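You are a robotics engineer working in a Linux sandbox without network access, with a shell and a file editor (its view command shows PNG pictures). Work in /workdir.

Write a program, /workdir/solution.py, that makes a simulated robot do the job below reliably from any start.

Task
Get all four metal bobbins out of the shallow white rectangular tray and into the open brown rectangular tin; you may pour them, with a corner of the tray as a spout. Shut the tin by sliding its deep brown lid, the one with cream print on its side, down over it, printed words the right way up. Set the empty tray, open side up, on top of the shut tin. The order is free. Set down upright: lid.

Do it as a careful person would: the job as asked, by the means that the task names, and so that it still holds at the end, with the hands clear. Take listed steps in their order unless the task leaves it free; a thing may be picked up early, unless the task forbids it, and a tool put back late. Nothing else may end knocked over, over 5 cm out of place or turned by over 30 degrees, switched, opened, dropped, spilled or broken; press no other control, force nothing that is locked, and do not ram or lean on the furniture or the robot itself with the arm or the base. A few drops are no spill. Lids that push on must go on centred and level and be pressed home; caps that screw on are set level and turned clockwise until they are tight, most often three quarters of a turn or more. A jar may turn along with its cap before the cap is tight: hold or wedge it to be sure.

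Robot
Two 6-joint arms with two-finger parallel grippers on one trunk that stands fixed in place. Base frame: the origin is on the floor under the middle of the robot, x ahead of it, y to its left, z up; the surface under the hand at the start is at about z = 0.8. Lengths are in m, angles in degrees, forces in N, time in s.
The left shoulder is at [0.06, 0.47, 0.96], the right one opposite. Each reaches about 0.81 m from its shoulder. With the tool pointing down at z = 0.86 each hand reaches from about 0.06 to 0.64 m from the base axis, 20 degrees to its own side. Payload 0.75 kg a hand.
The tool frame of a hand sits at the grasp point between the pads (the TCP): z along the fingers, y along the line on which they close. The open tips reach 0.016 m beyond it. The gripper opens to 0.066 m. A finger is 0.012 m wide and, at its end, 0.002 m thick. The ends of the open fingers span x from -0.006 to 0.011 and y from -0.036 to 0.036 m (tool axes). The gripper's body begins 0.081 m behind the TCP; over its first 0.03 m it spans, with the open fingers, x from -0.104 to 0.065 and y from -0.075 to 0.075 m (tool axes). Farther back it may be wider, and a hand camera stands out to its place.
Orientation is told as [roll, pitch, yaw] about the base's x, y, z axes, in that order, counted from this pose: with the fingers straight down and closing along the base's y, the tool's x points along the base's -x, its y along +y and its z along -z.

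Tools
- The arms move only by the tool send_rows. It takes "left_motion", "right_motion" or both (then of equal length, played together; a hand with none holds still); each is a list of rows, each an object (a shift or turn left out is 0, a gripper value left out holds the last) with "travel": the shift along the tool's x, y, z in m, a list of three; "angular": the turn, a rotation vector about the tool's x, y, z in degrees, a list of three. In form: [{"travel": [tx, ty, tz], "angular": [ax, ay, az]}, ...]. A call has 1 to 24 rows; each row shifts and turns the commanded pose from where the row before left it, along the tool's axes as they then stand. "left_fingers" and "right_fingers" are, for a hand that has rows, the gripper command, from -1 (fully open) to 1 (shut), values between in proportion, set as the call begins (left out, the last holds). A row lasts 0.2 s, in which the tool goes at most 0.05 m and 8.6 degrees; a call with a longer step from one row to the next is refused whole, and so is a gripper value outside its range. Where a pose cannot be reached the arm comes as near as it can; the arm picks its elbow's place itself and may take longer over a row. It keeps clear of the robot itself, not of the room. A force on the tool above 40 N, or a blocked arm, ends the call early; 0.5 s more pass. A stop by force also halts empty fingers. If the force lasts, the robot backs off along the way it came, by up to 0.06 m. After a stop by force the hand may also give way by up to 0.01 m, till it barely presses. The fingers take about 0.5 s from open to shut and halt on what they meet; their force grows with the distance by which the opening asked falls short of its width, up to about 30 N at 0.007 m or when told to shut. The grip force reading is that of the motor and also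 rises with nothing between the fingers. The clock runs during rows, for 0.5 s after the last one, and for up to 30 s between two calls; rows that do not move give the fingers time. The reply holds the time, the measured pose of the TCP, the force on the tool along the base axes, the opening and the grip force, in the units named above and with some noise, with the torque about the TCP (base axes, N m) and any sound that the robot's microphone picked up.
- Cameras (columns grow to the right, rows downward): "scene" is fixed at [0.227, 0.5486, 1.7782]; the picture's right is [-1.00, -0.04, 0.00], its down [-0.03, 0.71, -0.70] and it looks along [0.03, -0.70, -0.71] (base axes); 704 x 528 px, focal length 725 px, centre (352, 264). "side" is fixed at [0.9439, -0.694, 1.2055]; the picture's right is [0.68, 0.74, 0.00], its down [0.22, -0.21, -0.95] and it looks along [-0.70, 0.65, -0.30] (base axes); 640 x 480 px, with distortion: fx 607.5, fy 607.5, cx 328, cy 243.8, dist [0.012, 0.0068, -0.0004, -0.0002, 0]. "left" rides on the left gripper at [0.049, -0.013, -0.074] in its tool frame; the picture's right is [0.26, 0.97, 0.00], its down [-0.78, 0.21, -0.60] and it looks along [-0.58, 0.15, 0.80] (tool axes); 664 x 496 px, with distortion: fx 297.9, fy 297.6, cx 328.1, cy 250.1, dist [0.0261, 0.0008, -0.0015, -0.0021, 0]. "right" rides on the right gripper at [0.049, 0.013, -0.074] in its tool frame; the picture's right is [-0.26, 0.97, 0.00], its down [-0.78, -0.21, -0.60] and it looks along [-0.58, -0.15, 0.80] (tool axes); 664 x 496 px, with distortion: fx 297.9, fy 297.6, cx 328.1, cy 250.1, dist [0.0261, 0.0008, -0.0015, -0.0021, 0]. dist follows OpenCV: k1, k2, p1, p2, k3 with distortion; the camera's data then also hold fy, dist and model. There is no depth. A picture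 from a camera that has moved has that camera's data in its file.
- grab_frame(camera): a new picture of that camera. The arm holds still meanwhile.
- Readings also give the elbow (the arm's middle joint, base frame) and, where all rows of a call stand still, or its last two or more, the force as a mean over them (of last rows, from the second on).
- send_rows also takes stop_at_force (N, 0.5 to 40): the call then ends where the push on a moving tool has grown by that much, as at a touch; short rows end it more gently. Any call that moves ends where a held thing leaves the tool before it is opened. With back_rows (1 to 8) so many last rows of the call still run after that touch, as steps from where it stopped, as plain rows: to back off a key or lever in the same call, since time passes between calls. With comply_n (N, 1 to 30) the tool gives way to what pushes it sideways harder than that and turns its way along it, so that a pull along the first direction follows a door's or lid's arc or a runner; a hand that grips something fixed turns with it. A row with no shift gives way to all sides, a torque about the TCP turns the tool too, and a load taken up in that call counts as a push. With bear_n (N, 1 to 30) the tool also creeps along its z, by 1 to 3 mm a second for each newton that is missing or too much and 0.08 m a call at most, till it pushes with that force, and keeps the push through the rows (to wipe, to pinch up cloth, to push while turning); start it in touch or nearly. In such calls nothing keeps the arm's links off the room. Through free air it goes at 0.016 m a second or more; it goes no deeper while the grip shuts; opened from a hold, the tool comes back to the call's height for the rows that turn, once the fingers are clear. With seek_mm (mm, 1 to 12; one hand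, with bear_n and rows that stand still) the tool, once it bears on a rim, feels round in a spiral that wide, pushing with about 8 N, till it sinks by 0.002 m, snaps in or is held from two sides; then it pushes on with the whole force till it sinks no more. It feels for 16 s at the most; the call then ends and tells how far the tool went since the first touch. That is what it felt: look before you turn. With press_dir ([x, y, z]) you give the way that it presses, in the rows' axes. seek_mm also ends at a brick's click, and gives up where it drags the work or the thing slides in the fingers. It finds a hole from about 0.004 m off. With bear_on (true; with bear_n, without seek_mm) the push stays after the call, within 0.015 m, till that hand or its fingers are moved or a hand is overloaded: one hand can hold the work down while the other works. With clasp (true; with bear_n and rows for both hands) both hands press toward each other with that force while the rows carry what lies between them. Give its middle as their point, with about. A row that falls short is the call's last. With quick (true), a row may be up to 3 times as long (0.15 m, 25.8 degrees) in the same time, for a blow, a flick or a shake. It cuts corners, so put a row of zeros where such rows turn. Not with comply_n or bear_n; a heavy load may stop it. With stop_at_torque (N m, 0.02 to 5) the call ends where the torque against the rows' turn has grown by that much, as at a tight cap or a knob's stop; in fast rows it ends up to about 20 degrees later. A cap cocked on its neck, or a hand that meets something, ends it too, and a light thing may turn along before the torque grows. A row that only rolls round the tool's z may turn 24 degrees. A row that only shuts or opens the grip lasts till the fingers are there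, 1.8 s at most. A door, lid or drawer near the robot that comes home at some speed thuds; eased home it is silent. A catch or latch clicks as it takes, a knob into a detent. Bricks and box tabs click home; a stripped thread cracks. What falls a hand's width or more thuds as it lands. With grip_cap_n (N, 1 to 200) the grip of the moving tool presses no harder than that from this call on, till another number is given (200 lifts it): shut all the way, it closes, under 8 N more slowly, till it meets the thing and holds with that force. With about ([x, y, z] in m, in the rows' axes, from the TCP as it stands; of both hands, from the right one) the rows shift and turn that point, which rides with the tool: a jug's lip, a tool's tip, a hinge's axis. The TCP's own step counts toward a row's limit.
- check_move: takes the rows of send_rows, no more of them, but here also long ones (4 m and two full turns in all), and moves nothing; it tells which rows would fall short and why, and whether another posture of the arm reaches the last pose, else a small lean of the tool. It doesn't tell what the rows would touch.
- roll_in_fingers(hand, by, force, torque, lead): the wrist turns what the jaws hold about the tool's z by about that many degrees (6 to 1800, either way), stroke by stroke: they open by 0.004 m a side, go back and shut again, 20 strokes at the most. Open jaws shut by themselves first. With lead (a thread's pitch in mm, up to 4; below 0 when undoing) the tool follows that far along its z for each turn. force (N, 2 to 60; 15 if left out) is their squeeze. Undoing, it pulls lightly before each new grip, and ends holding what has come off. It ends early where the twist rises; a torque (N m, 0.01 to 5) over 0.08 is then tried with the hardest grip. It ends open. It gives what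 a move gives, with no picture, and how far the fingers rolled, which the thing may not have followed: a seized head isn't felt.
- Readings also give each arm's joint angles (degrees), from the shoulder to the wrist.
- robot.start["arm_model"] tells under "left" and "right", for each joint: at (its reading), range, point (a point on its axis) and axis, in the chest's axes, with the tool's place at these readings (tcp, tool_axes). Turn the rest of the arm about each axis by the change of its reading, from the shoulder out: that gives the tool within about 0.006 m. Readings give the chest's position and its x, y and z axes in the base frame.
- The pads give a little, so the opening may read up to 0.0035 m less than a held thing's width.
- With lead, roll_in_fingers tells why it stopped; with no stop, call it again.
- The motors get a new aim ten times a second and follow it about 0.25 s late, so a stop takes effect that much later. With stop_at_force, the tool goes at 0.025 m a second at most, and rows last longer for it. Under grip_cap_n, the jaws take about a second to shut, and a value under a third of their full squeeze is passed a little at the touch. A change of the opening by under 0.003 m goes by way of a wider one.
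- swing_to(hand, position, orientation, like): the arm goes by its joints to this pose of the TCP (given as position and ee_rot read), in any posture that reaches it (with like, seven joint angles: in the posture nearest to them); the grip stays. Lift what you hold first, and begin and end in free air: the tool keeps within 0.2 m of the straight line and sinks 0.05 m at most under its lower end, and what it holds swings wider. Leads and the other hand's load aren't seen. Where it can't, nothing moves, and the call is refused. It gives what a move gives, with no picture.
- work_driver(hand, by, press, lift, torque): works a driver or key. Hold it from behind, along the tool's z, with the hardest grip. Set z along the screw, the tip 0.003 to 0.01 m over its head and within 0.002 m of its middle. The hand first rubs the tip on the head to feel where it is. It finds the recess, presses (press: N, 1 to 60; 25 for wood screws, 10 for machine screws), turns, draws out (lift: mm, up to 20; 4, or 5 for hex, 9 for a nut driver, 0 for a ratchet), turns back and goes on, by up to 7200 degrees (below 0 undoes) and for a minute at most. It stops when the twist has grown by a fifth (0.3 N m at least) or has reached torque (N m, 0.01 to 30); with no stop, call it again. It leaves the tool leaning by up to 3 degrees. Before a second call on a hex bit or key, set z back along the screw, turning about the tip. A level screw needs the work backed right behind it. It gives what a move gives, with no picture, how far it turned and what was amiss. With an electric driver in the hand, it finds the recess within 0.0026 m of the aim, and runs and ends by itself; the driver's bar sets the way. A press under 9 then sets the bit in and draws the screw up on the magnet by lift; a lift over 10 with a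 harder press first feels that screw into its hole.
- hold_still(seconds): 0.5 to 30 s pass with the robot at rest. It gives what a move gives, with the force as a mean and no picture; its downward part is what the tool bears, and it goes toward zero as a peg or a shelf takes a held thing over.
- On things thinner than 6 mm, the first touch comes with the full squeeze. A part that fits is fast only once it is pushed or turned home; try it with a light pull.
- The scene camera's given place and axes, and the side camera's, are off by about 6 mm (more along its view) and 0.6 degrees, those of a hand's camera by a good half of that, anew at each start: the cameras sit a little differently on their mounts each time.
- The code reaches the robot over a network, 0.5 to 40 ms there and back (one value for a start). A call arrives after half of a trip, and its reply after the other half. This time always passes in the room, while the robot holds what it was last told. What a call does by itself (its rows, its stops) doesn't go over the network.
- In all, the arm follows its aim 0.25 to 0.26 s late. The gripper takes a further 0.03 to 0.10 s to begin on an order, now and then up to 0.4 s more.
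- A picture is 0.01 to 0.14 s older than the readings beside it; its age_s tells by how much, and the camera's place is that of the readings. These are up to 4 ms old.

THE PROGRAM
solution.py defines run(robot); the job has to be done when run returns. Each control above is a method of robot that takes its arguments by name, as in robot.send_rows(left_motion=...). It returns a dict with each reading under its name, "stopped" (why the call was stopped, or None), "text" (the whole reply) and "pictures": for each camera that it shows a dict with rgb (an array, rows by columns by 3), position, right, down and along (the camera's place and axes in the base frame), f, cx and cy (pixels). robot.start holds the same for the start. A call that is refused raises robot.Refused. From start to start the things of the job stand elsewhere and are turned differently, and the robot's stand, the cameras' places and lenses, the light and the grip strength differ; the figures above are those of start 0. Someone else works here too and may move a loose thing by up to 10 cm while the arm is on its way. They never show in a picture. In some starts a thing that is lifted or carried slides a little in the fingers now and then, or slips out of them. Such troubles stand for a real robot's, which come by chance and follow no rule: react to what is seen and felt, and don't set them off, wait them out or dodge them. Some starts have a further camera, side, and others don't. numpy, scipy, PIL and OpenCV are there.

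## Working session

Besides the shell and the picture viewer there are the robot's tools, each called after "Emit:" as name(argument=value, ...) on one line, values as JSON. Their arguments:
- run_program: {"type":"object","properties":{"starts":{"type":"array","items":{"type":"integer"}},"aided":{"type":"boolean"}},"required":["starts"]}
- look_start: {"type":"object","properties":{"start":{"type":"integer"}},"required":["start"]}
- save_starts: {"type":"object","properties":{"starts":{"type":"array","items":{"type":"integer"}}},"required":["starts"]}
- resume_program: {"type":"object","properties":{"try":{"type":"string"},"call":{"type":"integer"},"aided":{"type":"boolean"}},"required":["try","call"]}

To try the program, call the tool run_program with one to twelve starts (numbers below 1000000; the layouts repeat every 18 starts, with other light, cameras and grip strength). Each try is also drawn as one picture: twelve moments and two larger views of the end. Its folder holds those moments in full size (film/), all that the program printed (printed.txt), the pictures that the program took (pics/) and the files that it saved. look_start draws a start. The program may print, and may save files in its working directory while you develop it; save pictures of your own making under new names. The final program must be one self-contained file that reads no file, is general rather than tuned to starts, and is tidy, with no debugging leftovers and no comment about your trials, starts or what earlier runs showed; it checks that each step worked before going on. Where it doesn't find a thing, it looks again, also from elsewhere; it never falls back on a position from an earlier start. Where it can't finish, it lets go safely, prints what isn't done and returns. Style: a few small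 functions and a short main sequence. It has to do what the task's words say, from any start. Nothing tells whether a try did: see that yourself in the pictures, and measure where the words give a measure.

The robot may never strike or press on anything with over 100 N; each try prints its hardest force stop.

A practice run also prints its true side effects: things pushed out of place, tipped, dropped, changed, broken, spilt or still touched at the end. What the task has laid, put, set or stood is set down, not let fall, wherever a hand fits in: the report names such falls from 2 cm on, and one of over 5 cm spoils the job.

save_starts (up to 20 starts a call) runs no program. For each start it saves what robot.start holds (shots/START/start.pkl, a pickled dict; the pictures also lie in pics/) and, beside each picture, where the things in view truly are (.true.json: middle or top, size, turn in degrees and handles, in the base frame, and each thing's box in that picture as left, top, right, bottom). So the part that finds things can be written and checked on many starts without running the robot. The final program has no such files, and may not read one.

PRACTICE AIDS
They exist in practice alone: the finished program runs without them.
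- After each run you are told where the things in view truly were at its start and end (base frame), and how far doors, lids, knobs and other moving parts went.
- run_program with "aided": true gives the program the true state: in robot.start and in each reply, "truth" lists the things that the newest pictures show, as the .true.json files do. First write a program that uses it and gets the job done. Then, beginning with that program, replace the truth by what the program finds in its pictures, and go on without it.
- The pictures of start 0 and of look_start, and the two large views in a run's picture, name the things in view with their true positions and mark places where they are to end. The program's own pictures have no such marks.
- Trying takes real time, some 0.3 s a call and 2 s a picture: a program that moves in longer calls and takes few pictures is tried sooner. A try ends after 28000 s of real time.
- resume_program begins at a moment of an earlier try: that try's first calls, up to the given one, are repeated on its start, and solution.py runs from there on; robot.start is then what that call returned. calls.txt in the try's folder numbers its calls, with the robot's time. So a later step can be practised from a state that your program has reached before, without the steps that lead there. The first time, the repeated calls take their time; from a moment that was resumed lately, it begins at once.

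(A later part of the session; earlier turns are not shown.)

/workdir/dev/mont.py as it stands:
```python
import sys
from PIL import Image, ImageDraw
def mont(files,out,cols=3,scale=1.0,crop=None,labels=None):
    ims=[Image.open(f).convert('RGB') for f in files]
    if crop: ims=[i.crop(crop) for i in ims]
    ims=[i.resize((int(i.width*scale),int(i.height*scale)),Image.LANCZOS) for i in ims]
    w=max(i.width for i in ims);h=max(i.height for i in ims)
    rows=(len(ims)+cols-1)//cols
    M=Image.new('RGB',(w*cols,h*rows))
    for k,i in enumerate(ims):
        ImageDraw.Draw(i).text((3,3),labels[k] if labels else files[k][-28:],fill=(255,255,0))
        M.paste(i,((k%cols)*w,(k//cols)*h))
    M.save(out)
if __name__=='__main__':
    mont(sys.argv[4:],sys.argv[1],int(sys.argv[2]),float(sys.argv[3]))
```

View /tmp/a.png

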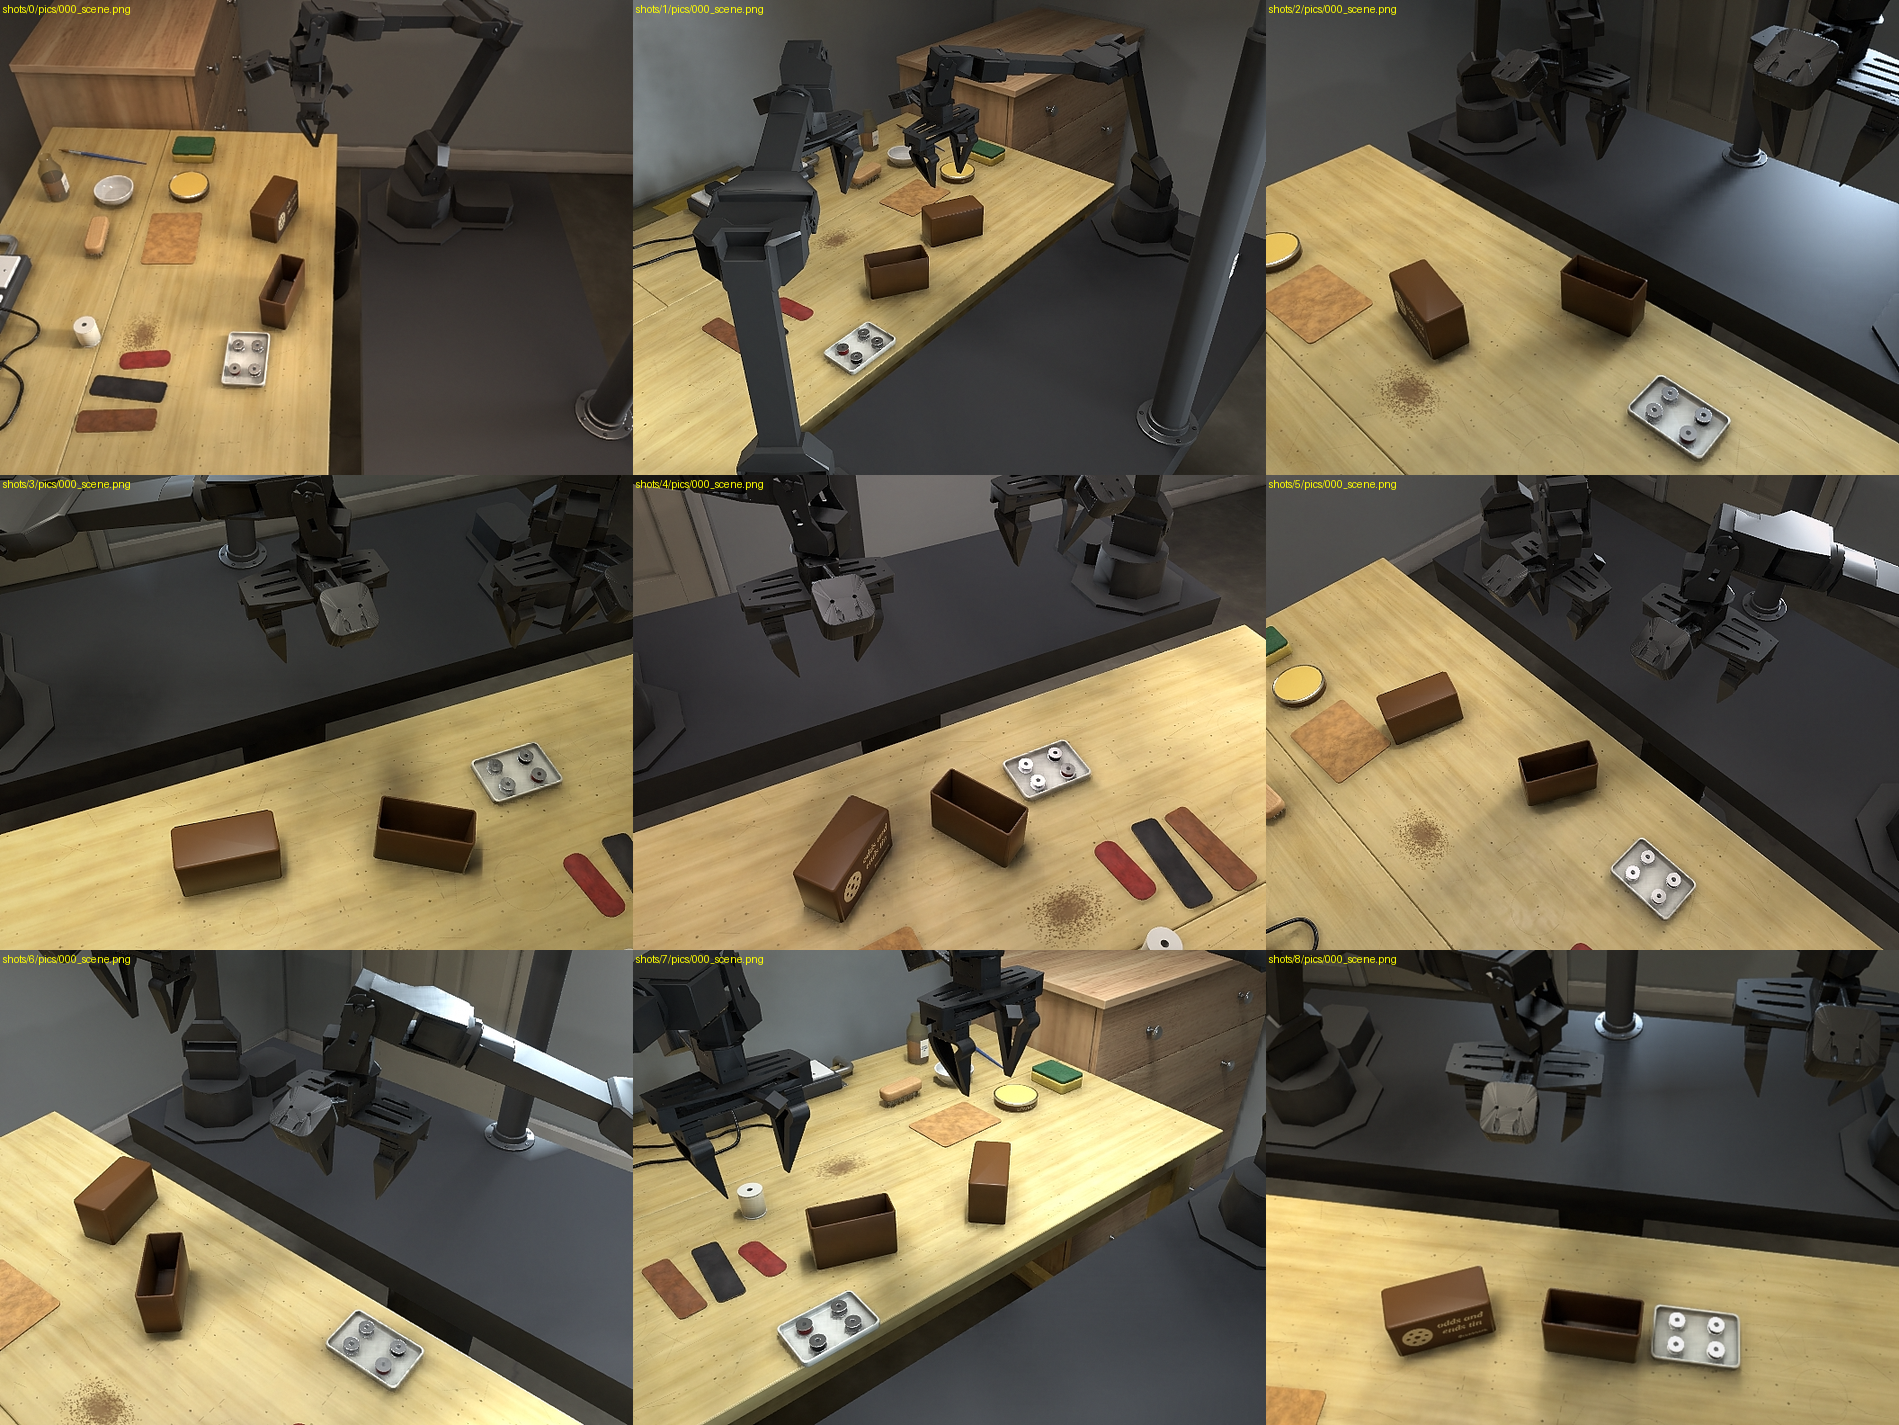

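View /tmp/b.png

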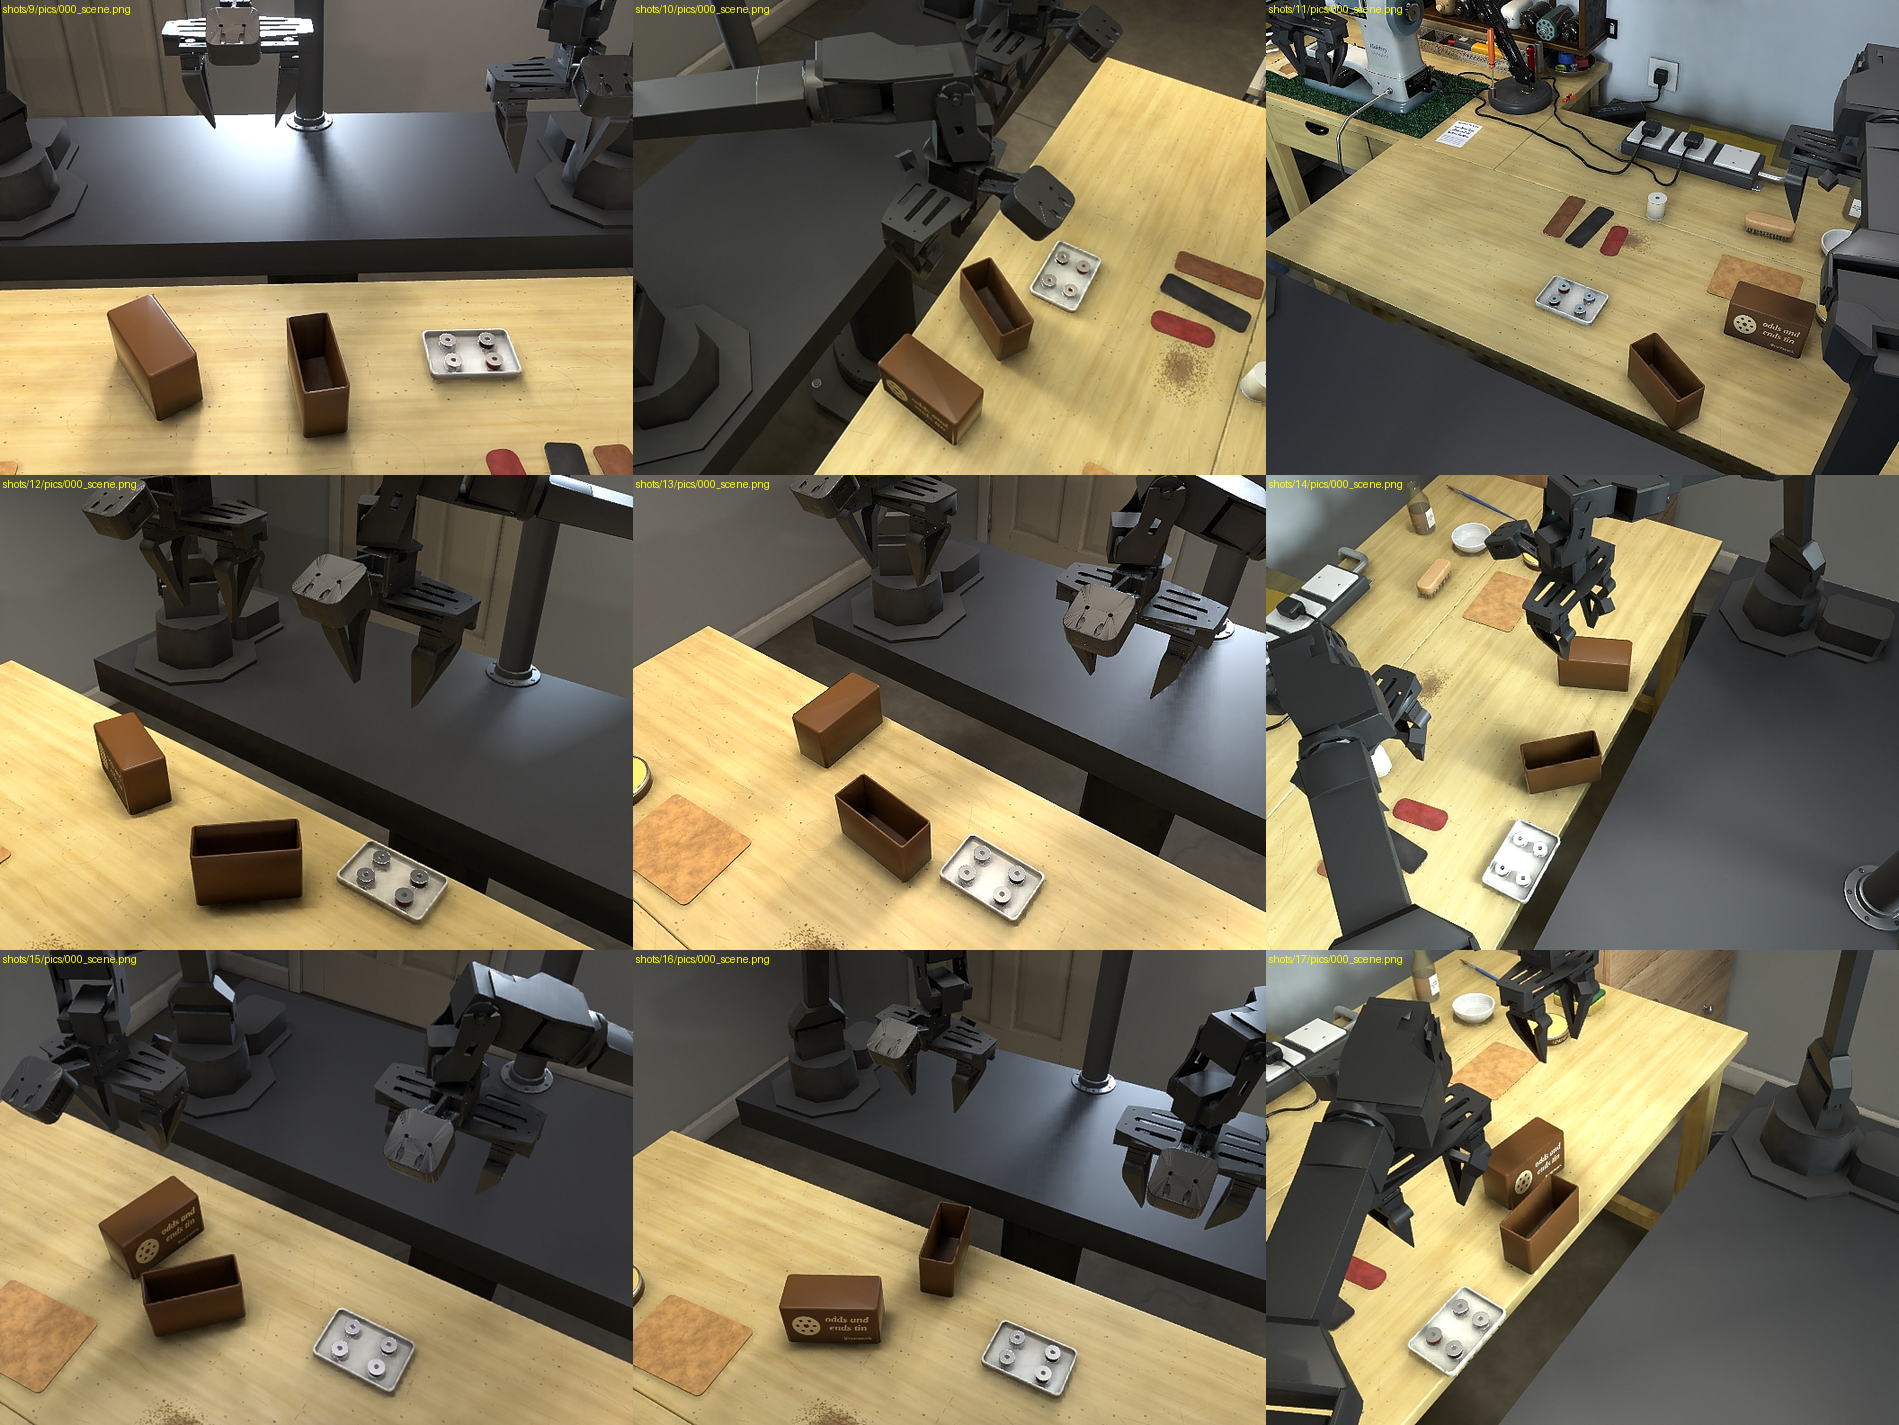

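```bash
cd /workdir; python3 dev/mont.py /tmp/a.png 4 0.7 shots/{1,2,3,4,5,6,7,8,9,10,11,12}/pics/000_side.png;python3 dev/mont.py /tmp/b.png 3 0.9 shots/{1,6,12}/pics/000_left.png shots/{1,6,12}/pics/000_right.png
```

```text
(no output)
```

View /tmp/a.png

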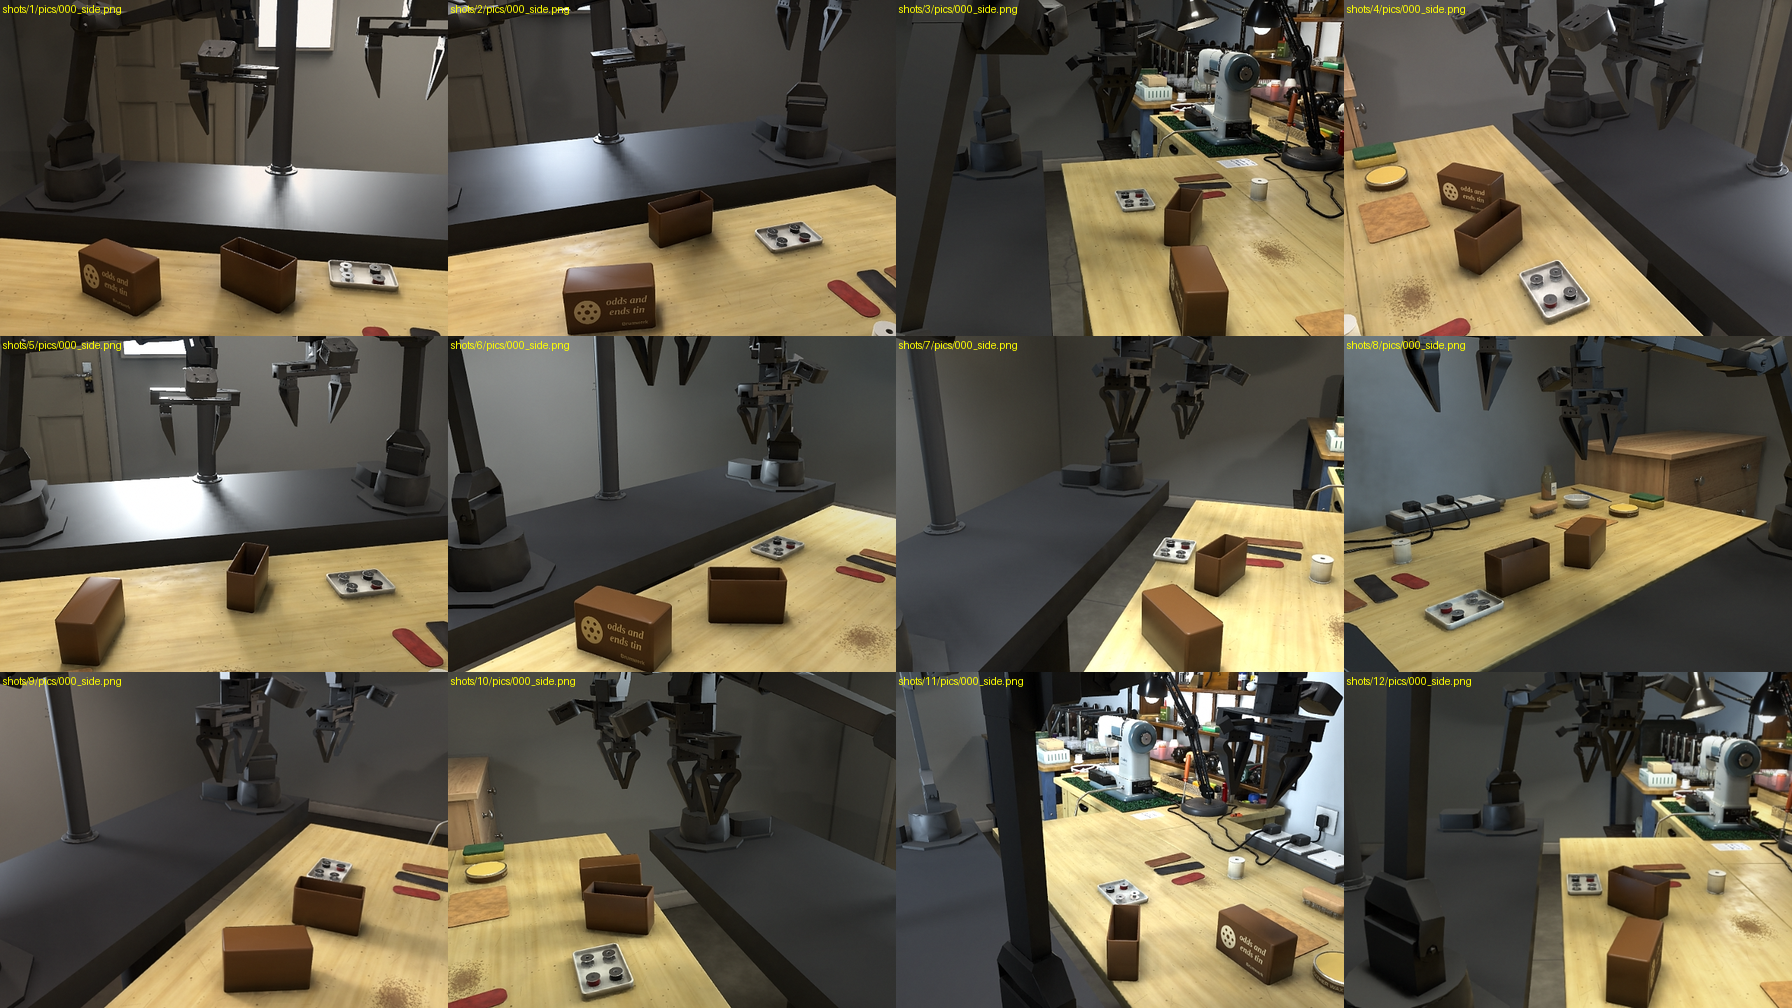

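View /tmp/b.png

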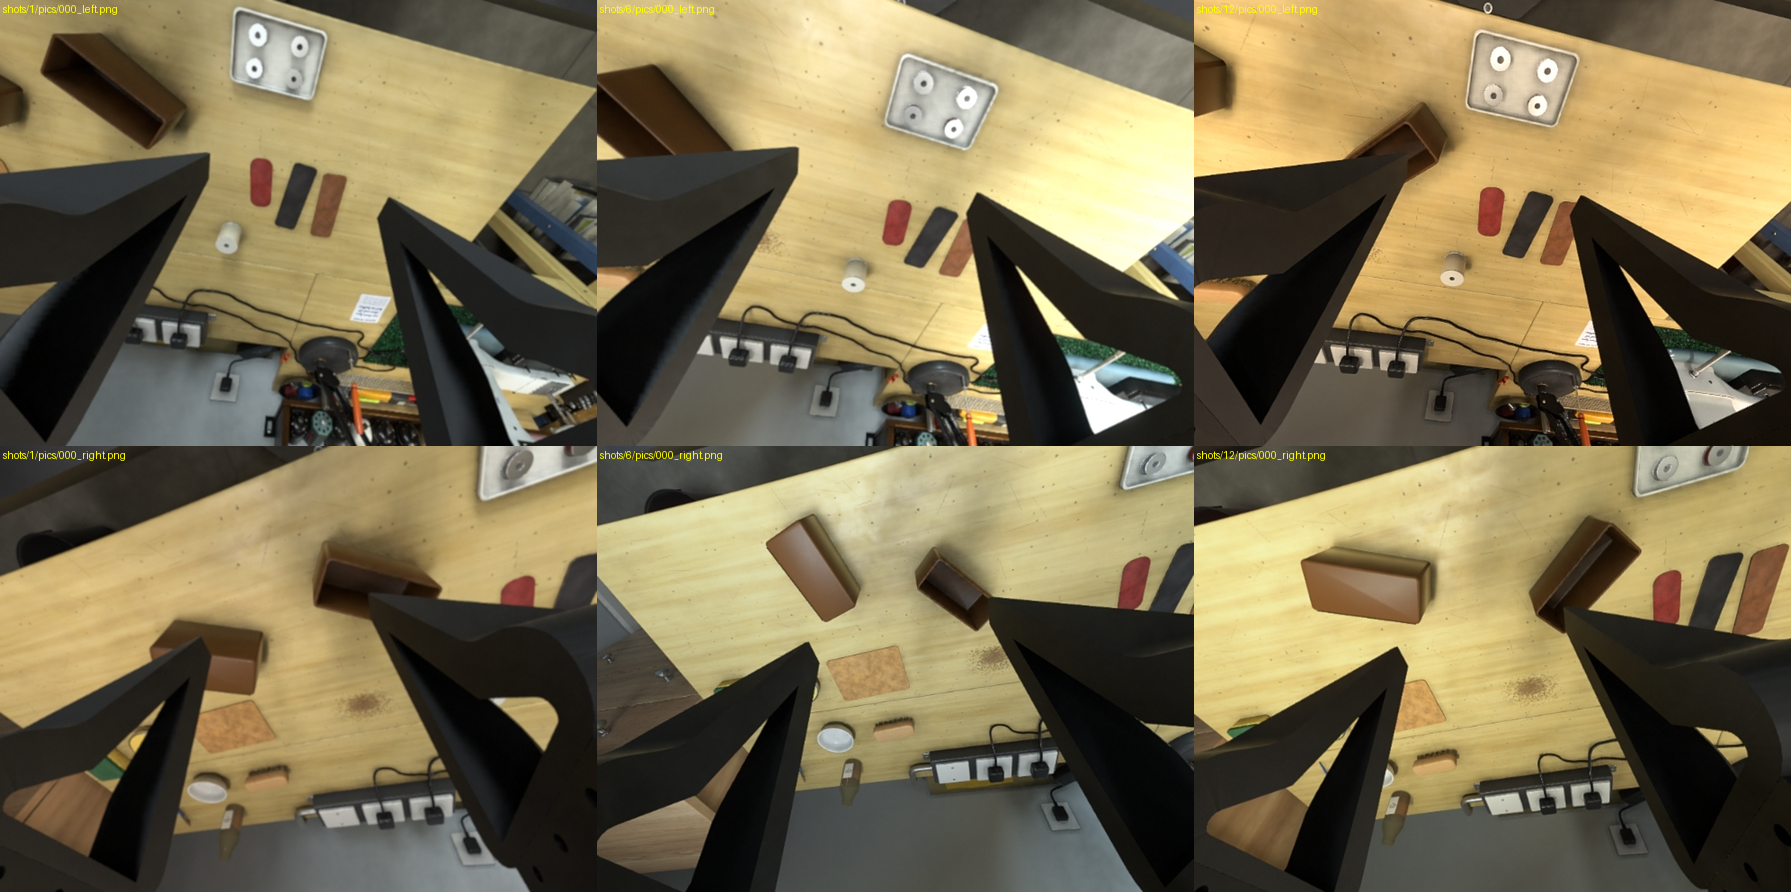

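```bash
cd /workdir; cat > solution.py <<'E'
import numpy as np, pickle, time
from scipy.spatial.transform import Rotation as Rot
R0=np.diag([-1.,1,-1])
def pose(r,h):
    return np.array(r[h+'_position']), Rot.from_euler('xyz',r[h+'_ee_rot'],degrees=True).as_matrix()@R0
def run(robot):
    log=[]
    cmd={h:pose(robot.start,h) for h in ('left','right')}
    def go(h,p,rpy,fing=None,tag=''):
        p=np.array(p,float);R=Rot.from_euler('xyz',rpy,degrees=True).as_matrix()@R0
        p0,Ra=cmd[h]
        rv=Rot.from_matrix(Ra.T@R).as_rotvec()
        n=int(max(1,np.ceil(np.linalg.norm(p-p0)/0.03),np.ceil(np.degrees(np.linalg.norm(rv))/7)))
        rows=[];Rc=Ra
        for i in range(n):
            rows.append({'travel':(Rc.T@(p-p0)/n).tolist(),'angular':np.degrees(rv/n).tolist()})
            Rc=Rc@Rot.from_rotvec(rv/n).as_matrix()
        kw={h+'_motion':rows}
        if fing is not None: kw[h+'_fingers']=fing
        t=time.time()
        r=robot.send_rows(**kw)
        cmd[h]=(p,R)
        q,Q=pose(r,h)
        print(tag,h,'cmd',p,rpy,'err mm',np.round((q-p)*1000,1),'deg',np.round(Rot.from_matrix(Q@R.T).as_rotvec(degrees=True),1),'F',r[h+'_ft_force'],'t',r['time'],list(r['pictures']),r['stopped'],round(time.time()-t,2))
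        log.append(('go',h,p,rpy,{k:v for k,v in r.items() if k!='pictures'}))
        return r
    def snap(c):
        t=time.time()
        r=robot.grab_frame(camera=c)
        log.append(('snap',c,r))
        print('snap',c,r.get('time'),round(time.time()-t,2))
        return r
    r=go('right',[0.3,-0.15,1.05],[0,0,0]); print(r['text']); print(r.keys())
    r=snap('right'); print(r['text']); print(r.keys())
    r=robot.hold_still(seconds=1); print(r['text'])
    for k in range(3): go('right',[0.3,-0.15,1.05],[0,0,0])
    for k in range(8): go('right',[0.3+0.001*k,-0.15,1.05],[0,0,0])
    for k in range(8): go('right',[0.307,-0.15+0.001*k,1.05],[0,0,0])
    for k in range(8): go('right',[0.307,-0.143,1.05-0.001*k],[0,0,0])
    for k in range(8): go('right',[0.307,-0.143,1.043+0.001*k],[0,0,0])
    go('left',[0.282,0.2,0.95],[0,0,0]);snap('left')
    go('left',[0.282,0.16,0.87],[0,0,0]);snap('left')
    go('left',[0.282,0.16,0.87],[0,0,0],fing=0);snap('left')
    go('left',[0.282,0.16,0.87],[0,0,0],fing=1);snap('left')
    go('left',[0.282,0.20,0.87],[-40,0,0],fing=-1);snap('left')
    go('left',[0.3,0.25,1.05],[0,0,0],fing=-1)
    go('right',[0.394,-0.229,1.0],[0,0,65]);snap('right')
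    go('right',[0.394,-0.229,0.93],[0,0,65]);snap('right');snap('scene');snap('side')
    go('right',[0.357,-0.013,1.0],[0,0,59]);snap('right')
    go('right',[0.357,-0.013,0.93],[0,0,59]);snap('right');snap('scene');snap('side')
    go('right',[0.357,-0.013,0.93],[0,0,-31]);snap('right');snap('scene');snap('side')
    go('right',[0.357,-0.013,0.93],[0,20,-31],fing=0.3);snap('right');snap('scene');snap('side')
    pickle.dump(log,open('log.pkl','wb'))
E
```

```text
(no output)
```

Emit:
run_program(starts=[1], aided=true)

```text
start 1: the program ran to its end; ended at 48 s after 69 calls; force stops 0; side effects: none; picture: runs/002_start1/film.png
truly, at the start (base frame, m): full bobbin middle [0.265, 0.185, 0.809], turned -90.0 degrees; accessory tin middle [0.357, -0.013, 0.837], turned 59.0 degrees; empty bobbin middle [0.265, 0.135, 0.809], turned -90.0 degrees; empty bobbin middle [0.299, 0.135, 0.809], turned -90.0 degrees; full bobbin middle [0.299, 0.185, 0.809], turned -90.0 degrees; accessory tin lid middle [0.394, -0.229, 0.837], turned 65.0 degrees; bobbin tray middle [0.282, 0.16, 0.806], turned -90.0 degrees; leather tab middle [0.462, 0.165, 0.801], turned -83.0 degrees; leather strap middle [0.477, 0.225, 0.801], turned -95.0 degrees; leather strap middle [0.482, 0.285, 0.801], turned -86.0 degrees; heavy thread spool middle [0.572, 0.125, 0.822], turned -90.0 degrees; leather panel middle [0.57, -0.3, 0.801], turned -87.0 degrees
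truly, at the end (base frame, m): full bobbin middle [0.265, 0.185, 0.809], turned -90.0 degrees; accessory tin middle [0.357, -0.013, 0.837], turned 59.0 degrees; empty bobbin middle [0.265, 0.135, 0.809], turned -90.0 degrees; empty bobbin middle [0.299, 0.135, 0.809], turned -90.0 degrees; full bobbin middle [0.299, 0.185, 0.809], turned -90.0 degrees; accessory tin lid middle [0.394, -0.229, 0.837], turned 65.0 degrees; bobbin tray middle [0.282, 0.16, 0.806], turned -90.0 degrees; leather tab middle [0.462, 0.165, 0.801], turned -83.0 degrees; heavy thread spool middle [0.572, 0.125, 0.822], turned -90.0 degrees; leather strap middle [0.477, 0.225, 0.801], turned -95.0 degrees; leather strap middle [0.482, 0.285, 0.801], turned -86.0 degrees; leather panel middle [0.57, -0.3, 0.801], turned -87.0 degrees
eg [ 0.6 -0.4  0.2] F [-4.7, -8.0, -3.9] t 25.1 [] None 1.04
 right cmd [ 0.307 -0.143  1.047] [0, 0, 0] err mm [-1.2 -1.8  2.2] deg [ 0.5 -0.3  0.2] F [-8.4, -12.3, -8.7] t 25.8 [] None 0.99
 right cmd [ 0.307 -0.143  1.048] [0, 0, 0] err mm [-1.4 -1.7  2.5] deg [ 0.5 -0.3  0.2] F [-10.9, -13.4, -8.8] t 26.6 [] None 1.53
 right cmd [ 0.307 -0.143  1.049] [0, 0, 0] err mm [-1.7 -2.1  1.7] deg [ 0.4 -0.2  0.2] F [-8.7, -12.0, -8.5] t 27.3 [] None 1.14
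 right cmd [ 0.307 -0.143  1.05 ] [0, 0, 0] err mm [-1.6 -2.   2.1] deg [ 0.4 -0.2  0.2] F [-10.0, -13.1, -8.8] t 28.0 [] None 1.0
 left cmd [0.282 0.2   0.95 ] [0, 0, 0] err mm [1.  1.9 6.4] deg [-0.5 -0.5 -0. ] F [1.5, 1.1, 5.6] t 29.7 [] None 2.5
snap left None 1.67
 left cmd [0.282 0.16  0.87 ] [0, 0, 0] err mm [1.3 1.4 4.4] deg [-0.2 -0.3  0.1] F [-1.9, 5.1, 3.2] t 30.9 [] None 1.56
snap left None 1.84
 left cmd [0.282 0.16  0.87 ] [0, 0, 0] err mm [1.  0.6 3.4] deg [-0.2 -0.2 -0. ] F [-4.2, 7.0, 3.2] t 31.8 [] None 1.17
snap left None 1.49
 left cmd [0.282 0.16  0.87 ] [0, 0, 0] err mm [ 1.8 -0.1  3.4] deg [-0.5 -0.4  0.1] F [-0.9, 3.8, 3.5] t 32.8 [] None 1.21
snap left None 1.45
 left cmd [0.282 0.2   0.87 ] [-40, 0, 0] err mm [-0.2 -1.  -5.2] deg [ 0.6  0.1 -0.3] F [8.9, -7.6, -8.1] t 34.5 [] None 2.17
snap left None 1.53
 left cmd [0.3  0.25 1.05] [0, 0, 0] err mm [-0.2  1.4  0.6] deg [-0.9 -0.4  0.2] F [-8.7, 9.2, -6.4] t 36.5 [] None 2.29
 right cmd [ 0.394 -0.229  1.   ] [0, 0, 65] err mm [-0.9  0.5  5.3] deg [ 0.8 -0.2 -0.3] F [-2.5, -0.6, 2.3] t 39.0 [] None 3.37
snap right None 1.52
 right cmd [ 0.394 -0.229  0.93 ] [0, 0, 65] err mm [2.2 0.6 6. ] deg [ 0.9 -0.4 -0.2] F [3.0, 2.6, 6.2] t 40.2 [] None 1.71
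snap right None 1.52
snap scene None 1.08
snap side None 1.4
 right cmd [ 0.357 -0.013  1.   ] [0, 0, 59] err mm [-0.9 -2.7  2.9] deg [ 0.4 -0.1  0.1] F [-15.6, -25.1, -9.9] t 42.4 [] None 2.76
snap right None 1.55
 right cmd [ 0.357 -0.013  0.93 ] [0, 0, 59] err mm [ -1.4  -0.2 -17.4] deg [-1.2  0.9 -0. ] F [17.7, 26.1, 1.8] t 43.5 [] None 1.46
snap right None 1.49
snap scene None 1.06
snap side None 1.12
 right cmd [ 0.357 -0.013  0.93 ] [0, 0, -31] err mm [ -1.5  -0.8 -14.5] deg [-1.2  0.9  0.6] F [-2.3, -2.5, -6.4] t 46.7 [] None 3.71
snap right None 1.46
snap scene None 0.92
snap side None 1.02
 right cmd [ 0.357 -0.013  0.93 ] [0, 20, -31] err mm [-1.2 -0.3  3.6] deg [ 0.1 -0.4 -0.1] F [-19.2, -21.9, -4.7] t 48.1 [] None 1.73
snap right None 1.44
snap scene None 1.07
snap side None 1.05
```

```bash
cd /workdir; ls runs/002_start1 runs/002_start1/pics; cat runs/002_start1/printed.txt | cut -c1-260 | head -120; cat runs/002_start1/calls.txt | cut -c1-200| head -5
```

```text
runs/002_start1:
calls.txt
film
film.png
log.pkl
pics
printed.txt
solution.py

runs/002_start1/pics:
000_left.json
000_left.png
000_right.json
000_right.png
000_scene.json
000_scene.png
000_side.json
000_side.png
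002_right.json
002_right.png
045_left.json
045_left.png
048_left.json
048_left.png
050_left.json
050_left.png
052_left.json
052_left.png
054_left.json
054_left.png
058_right.json
058_right.png
060_right.json
060_right.png
061_scene.json
061_scene.png
062_side.json
062_side.png
064_right.json
064_right.png
066_right.json
066_right.png
067_scene.json
067_scene.png
068_side.json
068_side.png
070_right.json
070_right.png
071_scene.json
071_scene.png
072_side.json
072_side.png
074_right.json
074_right.png
075_scene.json
075_scene.png
076_side.json
076_side.png
 right cmd [ 0.3  -0.15  1.05] [0, 0, 0] err mm [ 0.2  2.4 -6.8] deg [-0.5  0.3 -0.3] F [10.2, 13.9, 6.3] t 1.2 [] None 1.9
time: 1.2
left_position: [0.2964, 0.1949, 1.1269]
left_ee_rot: [0.4, 0.3, 0.0]
left_ft_force: [-1.5, 1.4, -1.1]
left_ft_torque: [-0.02, -0.01, 0.02]
left_width: 0.0659
left_finger_force: 0.1
left_joint angles: [49.3, 2.5, 0.0, 74.1, 0.0, 103.9, 49.3]
left_elbow: [0.1082, 0.4132, 1.2584]
right_position: [0.3002, -0.1476, 1.0432]
right_ee_rot: [-0.5, 0.3, -0.3]
right_ft_force: [10.2, 13.9, 6.3]
right_ft_torque: [-0.29, 0.07, -0.06]
right_width: 0.066
right_finger_force: 0.0
right_joint angles: [53.3, 8.7, 0.0, 82.2, 0.0, 89.7, 53.6]
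right_elbow: [0.1228, -0.3834, 1.2494]
right joints allow a turn about the tool's z of: [120.0, -220.0]
chest position: [0.0002, 0.0001, 0.9601]
chest axes: [[1.0, 0.0, 0.0], [0.0, 1.0, 0.0], [0.0, 0.0, 1.0]]
dict_keys(['stopped', 'text', 'time', 'left_position', 'left_ee_rot', 'left_ft_force', 'left_ft_torque', 'left_width', 'left_finger_force', 'left_joint angles', 'left_elbow', 'right_position', 'right_ee_rot', 'right_ft_force', 'right_ft_torque', 'right_width',
snap right None 1.75
taken
dict_keys(['stopped', 'text', 'taken', 'truth', 'pictures'])
time: 2.7
left_position: [0.2965, 0.1948, 1.1269]
left_ee_rot: [0.4, 0.3, 0.0]
left_ft_force: [-1.0, 2.1, -0.7]
left_mean force: [-1.3, 1.11, -1.26]
left_ft_torque: [0.01, 0.0, 0.04]
left_width: 0.0659
left_finger_force: 0.1
left_joint angles: [49.3, 2.5, 0.0, 74.1, 0.0, 103.9, 49.3]
left_elbow: [0.1082, 0.4132, 1.2584]
right_position: [0.2998, -0.1487, 1.0424]
right_ee_rot: [-0.5, 0.4, -0.4]
right_ft_force: [10.6, 15.6, 4.4]
right_mean force: [10.73, 15.66, 6.28]
right_ft_torque: [-0.34, 0.11, -0.06]
right_width: 0.066
right_finger_force: 0.0
right_joint angles: [53.2, 8.5, 0.0, 82.6, 0.0, 89.6, 53.6]
right_elbow: [0.1228, -0.3834, 1.2494]
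chest position: [0.0002, 0.0001, 0.9601]
chest axes: [[1.0, 0.0, 0.0], [0.0, 1.0, 0.0], [0.0, 0.0, 1.0]]
 right cmd [ 0.3  -0.15  1.05] [0, 0, 0] err mm [-0.3  1.2 -7.6] deg [-0.5  0.4 -0.4] F [9.6, 15.2, 4.9] t 3.4 [] None 1.04
 right cmd [ 0.3  -0.15  1.05] [0, 0, 0] err mm [-0.3  1.1 -7.6] deg [-0.5  0.4 -0.4] F [9.3, 14.2, 5.5] t 4.2 [] None 1.07
 right cmd [ 0.3  -0.15  1.05] [0, 0, 0] err mm [-0.3  1.  -7.6] deg [-0.5  0.4 -0.4] F [8.5, 12.9, 6.0] t 4.9 [] None 1.02
 right cmd [ 0.3  -0.15  1.05] [0, 0, 0] err mm [-0.4  0.9 -7.6] deg [-0.5  0.4  0. ] F [8.0, 11.2, 3.2] t 5.6 [] None 1.01
 right cmd [ 0.301 -0.15   1.05 ] [0, 0, 0] err mm [-1.5  0.8 -7.6] deg [-0.6  0.5  0. ] F [1.6, 3.1, -4.6] t 6.3 [] None 1.61
 right cmd [ 0.302 -0.15   1.05 ] [0, 0, 0] err mm [-1.5 -0.6 -7.5] deg [-0.6  0.5  0.1] F [-4.1, -4.1, -9.6] t 7.0 [] None 1.05
 right cmd [ 0.303 -0.15   1.05 ] [0, 0, 0] err mm [-1.5  0.  -5.4] deg [-0.4  0.3  0.1] F [-5.4, -6.5, -9.0] t 7.8 [] None 1.08
 right cmd [ 0.304 -0.15   1.05 ] [0, 0, 0] err mm [-1.7  0.  -4.1] deg [-0.2  0.2  0.1] F [-6.1, -7.7, -9.6] t 8.5 [] None 0.98
 right cmd [ 0.305 -0.15   1.05 ] [0, 0, 0] err mm [-2.6  0.1 -3.8] deg [-0.2  0.2  0.1] F [-6.2, -7.3, -8.5] t 9.2 [] None 1.0
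 right cmd [ 0.306 -0.15   1.05 ] [0, 0, 0] err mm [-2.3 -0.4 -3.4] deg [-0.2  0.2  0.1] F [-7.5, -8.2, -9.0] t 9.9 [] None 1.06
 right cmd [ 0.307 -0.15   1.05 ] [0, 0, 0] err mm [-2.5 -0.5 -2. ] deg [-0.   0.1  0.1] F [-8.2, -9.3, -8.5] t 10.7 [] None 0.92
 right cmd [ 0.307 -0.15   1.05 ] [0, 0, 0] err mm [-2.2 -0.3 -1.3] deg [0.  0.  0.1] F [-7.0, -9.3, -8.4] t 11.4 [] None 1.58
 right cmd [ 0.307 -0.149  1.05 ] [0, 0, 0] err mm [-2.1 -1.3 -1.1] deg [0.  0.  0.1] F [-6.0, -8.7, -8.2] t 12.1 [] None 0.95
 right cmd [ 0.307 -0.148  1.05 ] [0, 0, 0] err mm [-2.  -2.1  0.1] deg [0.1 0.  0.1] F [-8.4, -10.4, -8.7] t 12.8 [] None 0.87
 right cmd [ 0.307 -0.147  1.05 ] [0, 0, 0] err mm [-1.7 -2.8  0.7] deg [ 0.2 -0.1  0.1] F [-8.0, -9.8, -6.7] t 13.6 [] None 0.98
 right cmd [ 0.307 -0.146  1.05 ] [0, 0, 0] err mm [-1.7 -3.7  0.9] deg [ 0.2 -0.1  0.1] F [-6.3, -9.7, -6.4] t 14.3 [] None 1.06
 right cmd [ 0.307 -0.145  1.05 ] [0, 0, 0] err mm [-1.1 -3.5  3.5] deg [ 0.5 -0.3  0.2] F [-9.8, -14.2, -8.8] t 15.0 [] None 1.03
 right cmd [ 0.307 -0.144  1.05 ] [0, 0, 0] err mm [-1.4 -3.2  2.6] deg [ 0.4 -0.3  0.2] F [-10.3, -14.0, -8.9] t 15.7 [] None 1.01
 right cmd [ 0.307 -0.143  1.05 ] [0, 0, 0] err mm [-1.4 -3.5  3. ] deg [ 0.5 -0.3  0.2] F [-9.6, -14.6, -9.7] t 16.4 [] None 1.61
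 right cmd [ 0.307 -0.143  1.05 ] [0, 0, 0] err mm [-1.4 -3.3  3.2] deg [ 0.5 -0.3  0.2] F [-9.4, -13.3, -8.5] t 17.2 [] None 1.03
 right cmd [ 0.307 -0.143  1.049] [0, 0, 0] err mm [-1.5 -2.6  3.8] deg [ 0.5 -0.3  0.2] F [-8.7, -12.1, -5.9] t 17.9 [] None 1.02
 right cmd [ 0.307 -0.143  1.048] [0, 0, 0] err mm [-1.2 -2.2  4.8] deg [ 0.6 -0.4  0.2] F [-3.3, -5.3, 1.2] t 18.6 [] None 1.16
 right cmd [ 0.307 -0.143  1.047] [0, 0, 0] err mm [-1.1 -2.1  5.8] deg [ 0.6 -0.4  0.2] F [-2.8, -5.2, 0.4] t 19.3 [] None 1.1
 right cmd [ 0.307 -0.143  1.046] [0, 0, 0] err mm [-0.7 -1.7  6.1] deg [ 0.6 -0.4  0.2] F [-2.3, -4.0, 1.3] t 20.1 [] None 1.11
 right cmd [ 0.307 -0.143  1.045] [0, 0, 0] err mm [-0.5 -1.3  7. ] deg [ 0.7 -0.5  0.2] F [-0.8, -0.9, 4.7] t 20.8 [] None 0.99
 right cmd [ 0.307 -0.143  1.044] [0, 0, 0] err mm [-0.6 -1.1  6.2] deg [ 0.8 -0.5  0.2] F [3.1, 3.8, 8.0] t 21.5 [] None 1.48
 right cmd [ 0.307 -0.143  1.043] [0, 0, 0] err mm [-0.5 -0.9  6.7] deg [ 0.8 -0.5  0.2] F [3.4, 3.9, 7.2] t 22.2 [] None 1.01
 right cmd [ 0.307 -0.143  1.043] [0, 0, 0] err mm [-0.5 -0.8  6.5] deg [ 0.8 -0.5  0.2] F [3.5, 2.7, 7.8] t 22.9 [] None 1.03
 right cmd [ 0.307 -0.143  1.044] [0, 0, 0] err mm [-0.6 -0.9  5.3] deg [ 0.8 -0.5  0.2] F [2.3, 2.6, 5.7] t 23.7 [] None 0.97
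 right cmd [ 0.307 -0.143  1.045] [0, 0, 0] err mm [-0.6 -1.   4.1] deg [ 0.7 -0.5  0.2] F [-2.4, -3.8, -0.7] t 24.4 [] None 0.82
 right cmd [ 0.307 -0.143  1.046] [0, 0, 0] err mm [-0.8 -1.3  3.1] deg [ 0.6 -0.4  0.2] F [-4.7, -8.0, -3.9] t 25.1 [] None 1.04
 right cmd [ 0.307 -0.143  1.047] [0, 0, 0] err mm [-1.2 -1.8  2.2] deg [ 0.5 -0.3  0.2] F [-8.4, -12.3, -8.7] t 25.8 [] None 0.99
 right cmd [ 0.307 -0.143  1.048] [0, 0, 0] err mm [-1.4 -1.7  2.5] deg [ 0.5 -0.3  0.2] F [-10.9, -13.4, -8.8] t 26.6 [] None 1.53
 right cmd [ 0.307 -0.143  1.049] [0, 0, 0] err mm [-1.7 -2.1  1.7] deg [ 0.4 -0.2  0.2] F [-8.7, -12.0, -8.5] t 27.3 [] None 1.14
 right cmd [ 0.307 -0.143  1.05 ] [0, 0, 0] err mm [-1.6 -2.   2.1] deg [ 0.4 -0.2  0.2] F [-10.0, -13.1, -8.8] t 28.0 [] None 1.0
 left cmd [0.282 0.2   0.95 ] [0, 0, 0] err mm [1.  1.9 6.4] deg [-0.5 -0.5 -0. ] F [1.5, 1.1, 5.6] t 29.7 [] None 2.5
snap left None 1.67
 left cmd [0.282 0.16  0.87 ] [0, 0, 0] err mm [1.3 1.4 4.4] deg [-0.2 -0.3  0.1] F [-1.9, 5.1, 3.2] t 30.9 [] None 1.56
snap left None 1.84
 left cmd [0.282 0.16  0.87 ] [0, 0, 0] err mm [1.  0.6 3.4] deg [-0.2 -0.2 -0. ] F [-4.2, 7.0, 3.2] t 31.8 [] None 1.17
snap left None 1.49
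 left cmd [0.282 0.16  0.87 ] [0, 0, 0] err mm [ 1.8 -0.1  3.4] deg [-0.5 -0.4  0.1] F [-0.9, 3.8, 3.5] t 32.8 [] None 1.21
snap left None 1.45
 left cmd [0.282 0.2   0.87 ] [-40, 0, 0] err mm [-0.2 -1.  -5.2] deg [ 0.6  0.1 -0.3] F [8.9, -7.6, -8.1] t 34.5 [] None 2.17
snap left None 1.53
 left cmd [0.3  0.25 1.05] [0, 0, 0] err mm [-0.2  1.4  0.6] deg [-0.9 -0.4  0.2] F [-8.7, 9.2, -6.4] t 36.5 [] None 2.29
 right cmd [ 0.394 -0.229  1.   ] [0, 0, 65] err mm [-0.9  0.5  5.3] deg [ 0.8 -0.2 -0.3] F [-2.5, -0.6, 2.3] t 39.0 [] None 3.37
snap right None 1.52
 right cmd [ 0.394 -0.229  0.93 ] [0, 0, 65] err mm [2.2 0.6 6. ] deg [ 0.9 -0.4 -0.2] F [3.0, 2.6, 6.2] t 40.2 [] None 1.71
snap right None 1.52
snap scene None 1.08
snap side None 1.4
 right cmd [ 0.357 -0.013  1.   ] [0, 0, 59] err mm [-0.9 -2.7  2.9] deg [ 0.4 -0.1  0.1] F [-15.6, -25.1, -9.9] t 42.4 [] None 2.76
snap right None 1.55
 right cmd [ 0.357 -0.013  0.93 ] [0, 0, 59] err mm [ -1.4  -0.2 -17.4] deg [-1.2  0.9 -0. ] F [17.7, 26.1, 1.8] t 43.5 [] None 1.46
snap right None 1.49
snap scene None 1.06
snap side None 1.12
 right cmd [ 0.357 -0.013  0.93 ] [0, 0, -31] err mm [ -1.5  -0.8 -14.5] deg [-1.2  0.9  0.6] F [-2.3, -2.5, -6.4] t 46.7 [] None 3.71
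snap right None 1.46
snap scene None 0.92
snap side None 1.02
 right cmd [ 0.357 -0.013  0.93 ] [0, 20, -31] err mm [-1.2 -0.3  3.6] deg [ 0.1 -0.4 -0.1] F [-19.2, -21.9, -4.7] t 48.1 [] None 1.73
snap right None 1.44
snap scene None 1.07
snap side None 1.05
1 1.2 s send_rows
2 1.2 s grab_frame
3 2.7 s hold_still
4 3.4 s send_rows
5 4.2 s send_rows
```

```bash
cd /workdir/runs/002_start1/pics; python3 /workdir/dev/mont.py /tmp/a.png 3 1.0 045_left.png 048_left.png 050_left.png 052_left.png 054_left.png 058_right.png 060_right.png 064_right.png 066_right.png; python3 /workdir/dev/mont.py /tmp/b.png 3 1.0 070_right.png 074_right.png 062_side.png 068_side.png 072_side.png 076_side.png
```

```text
(no output)
```

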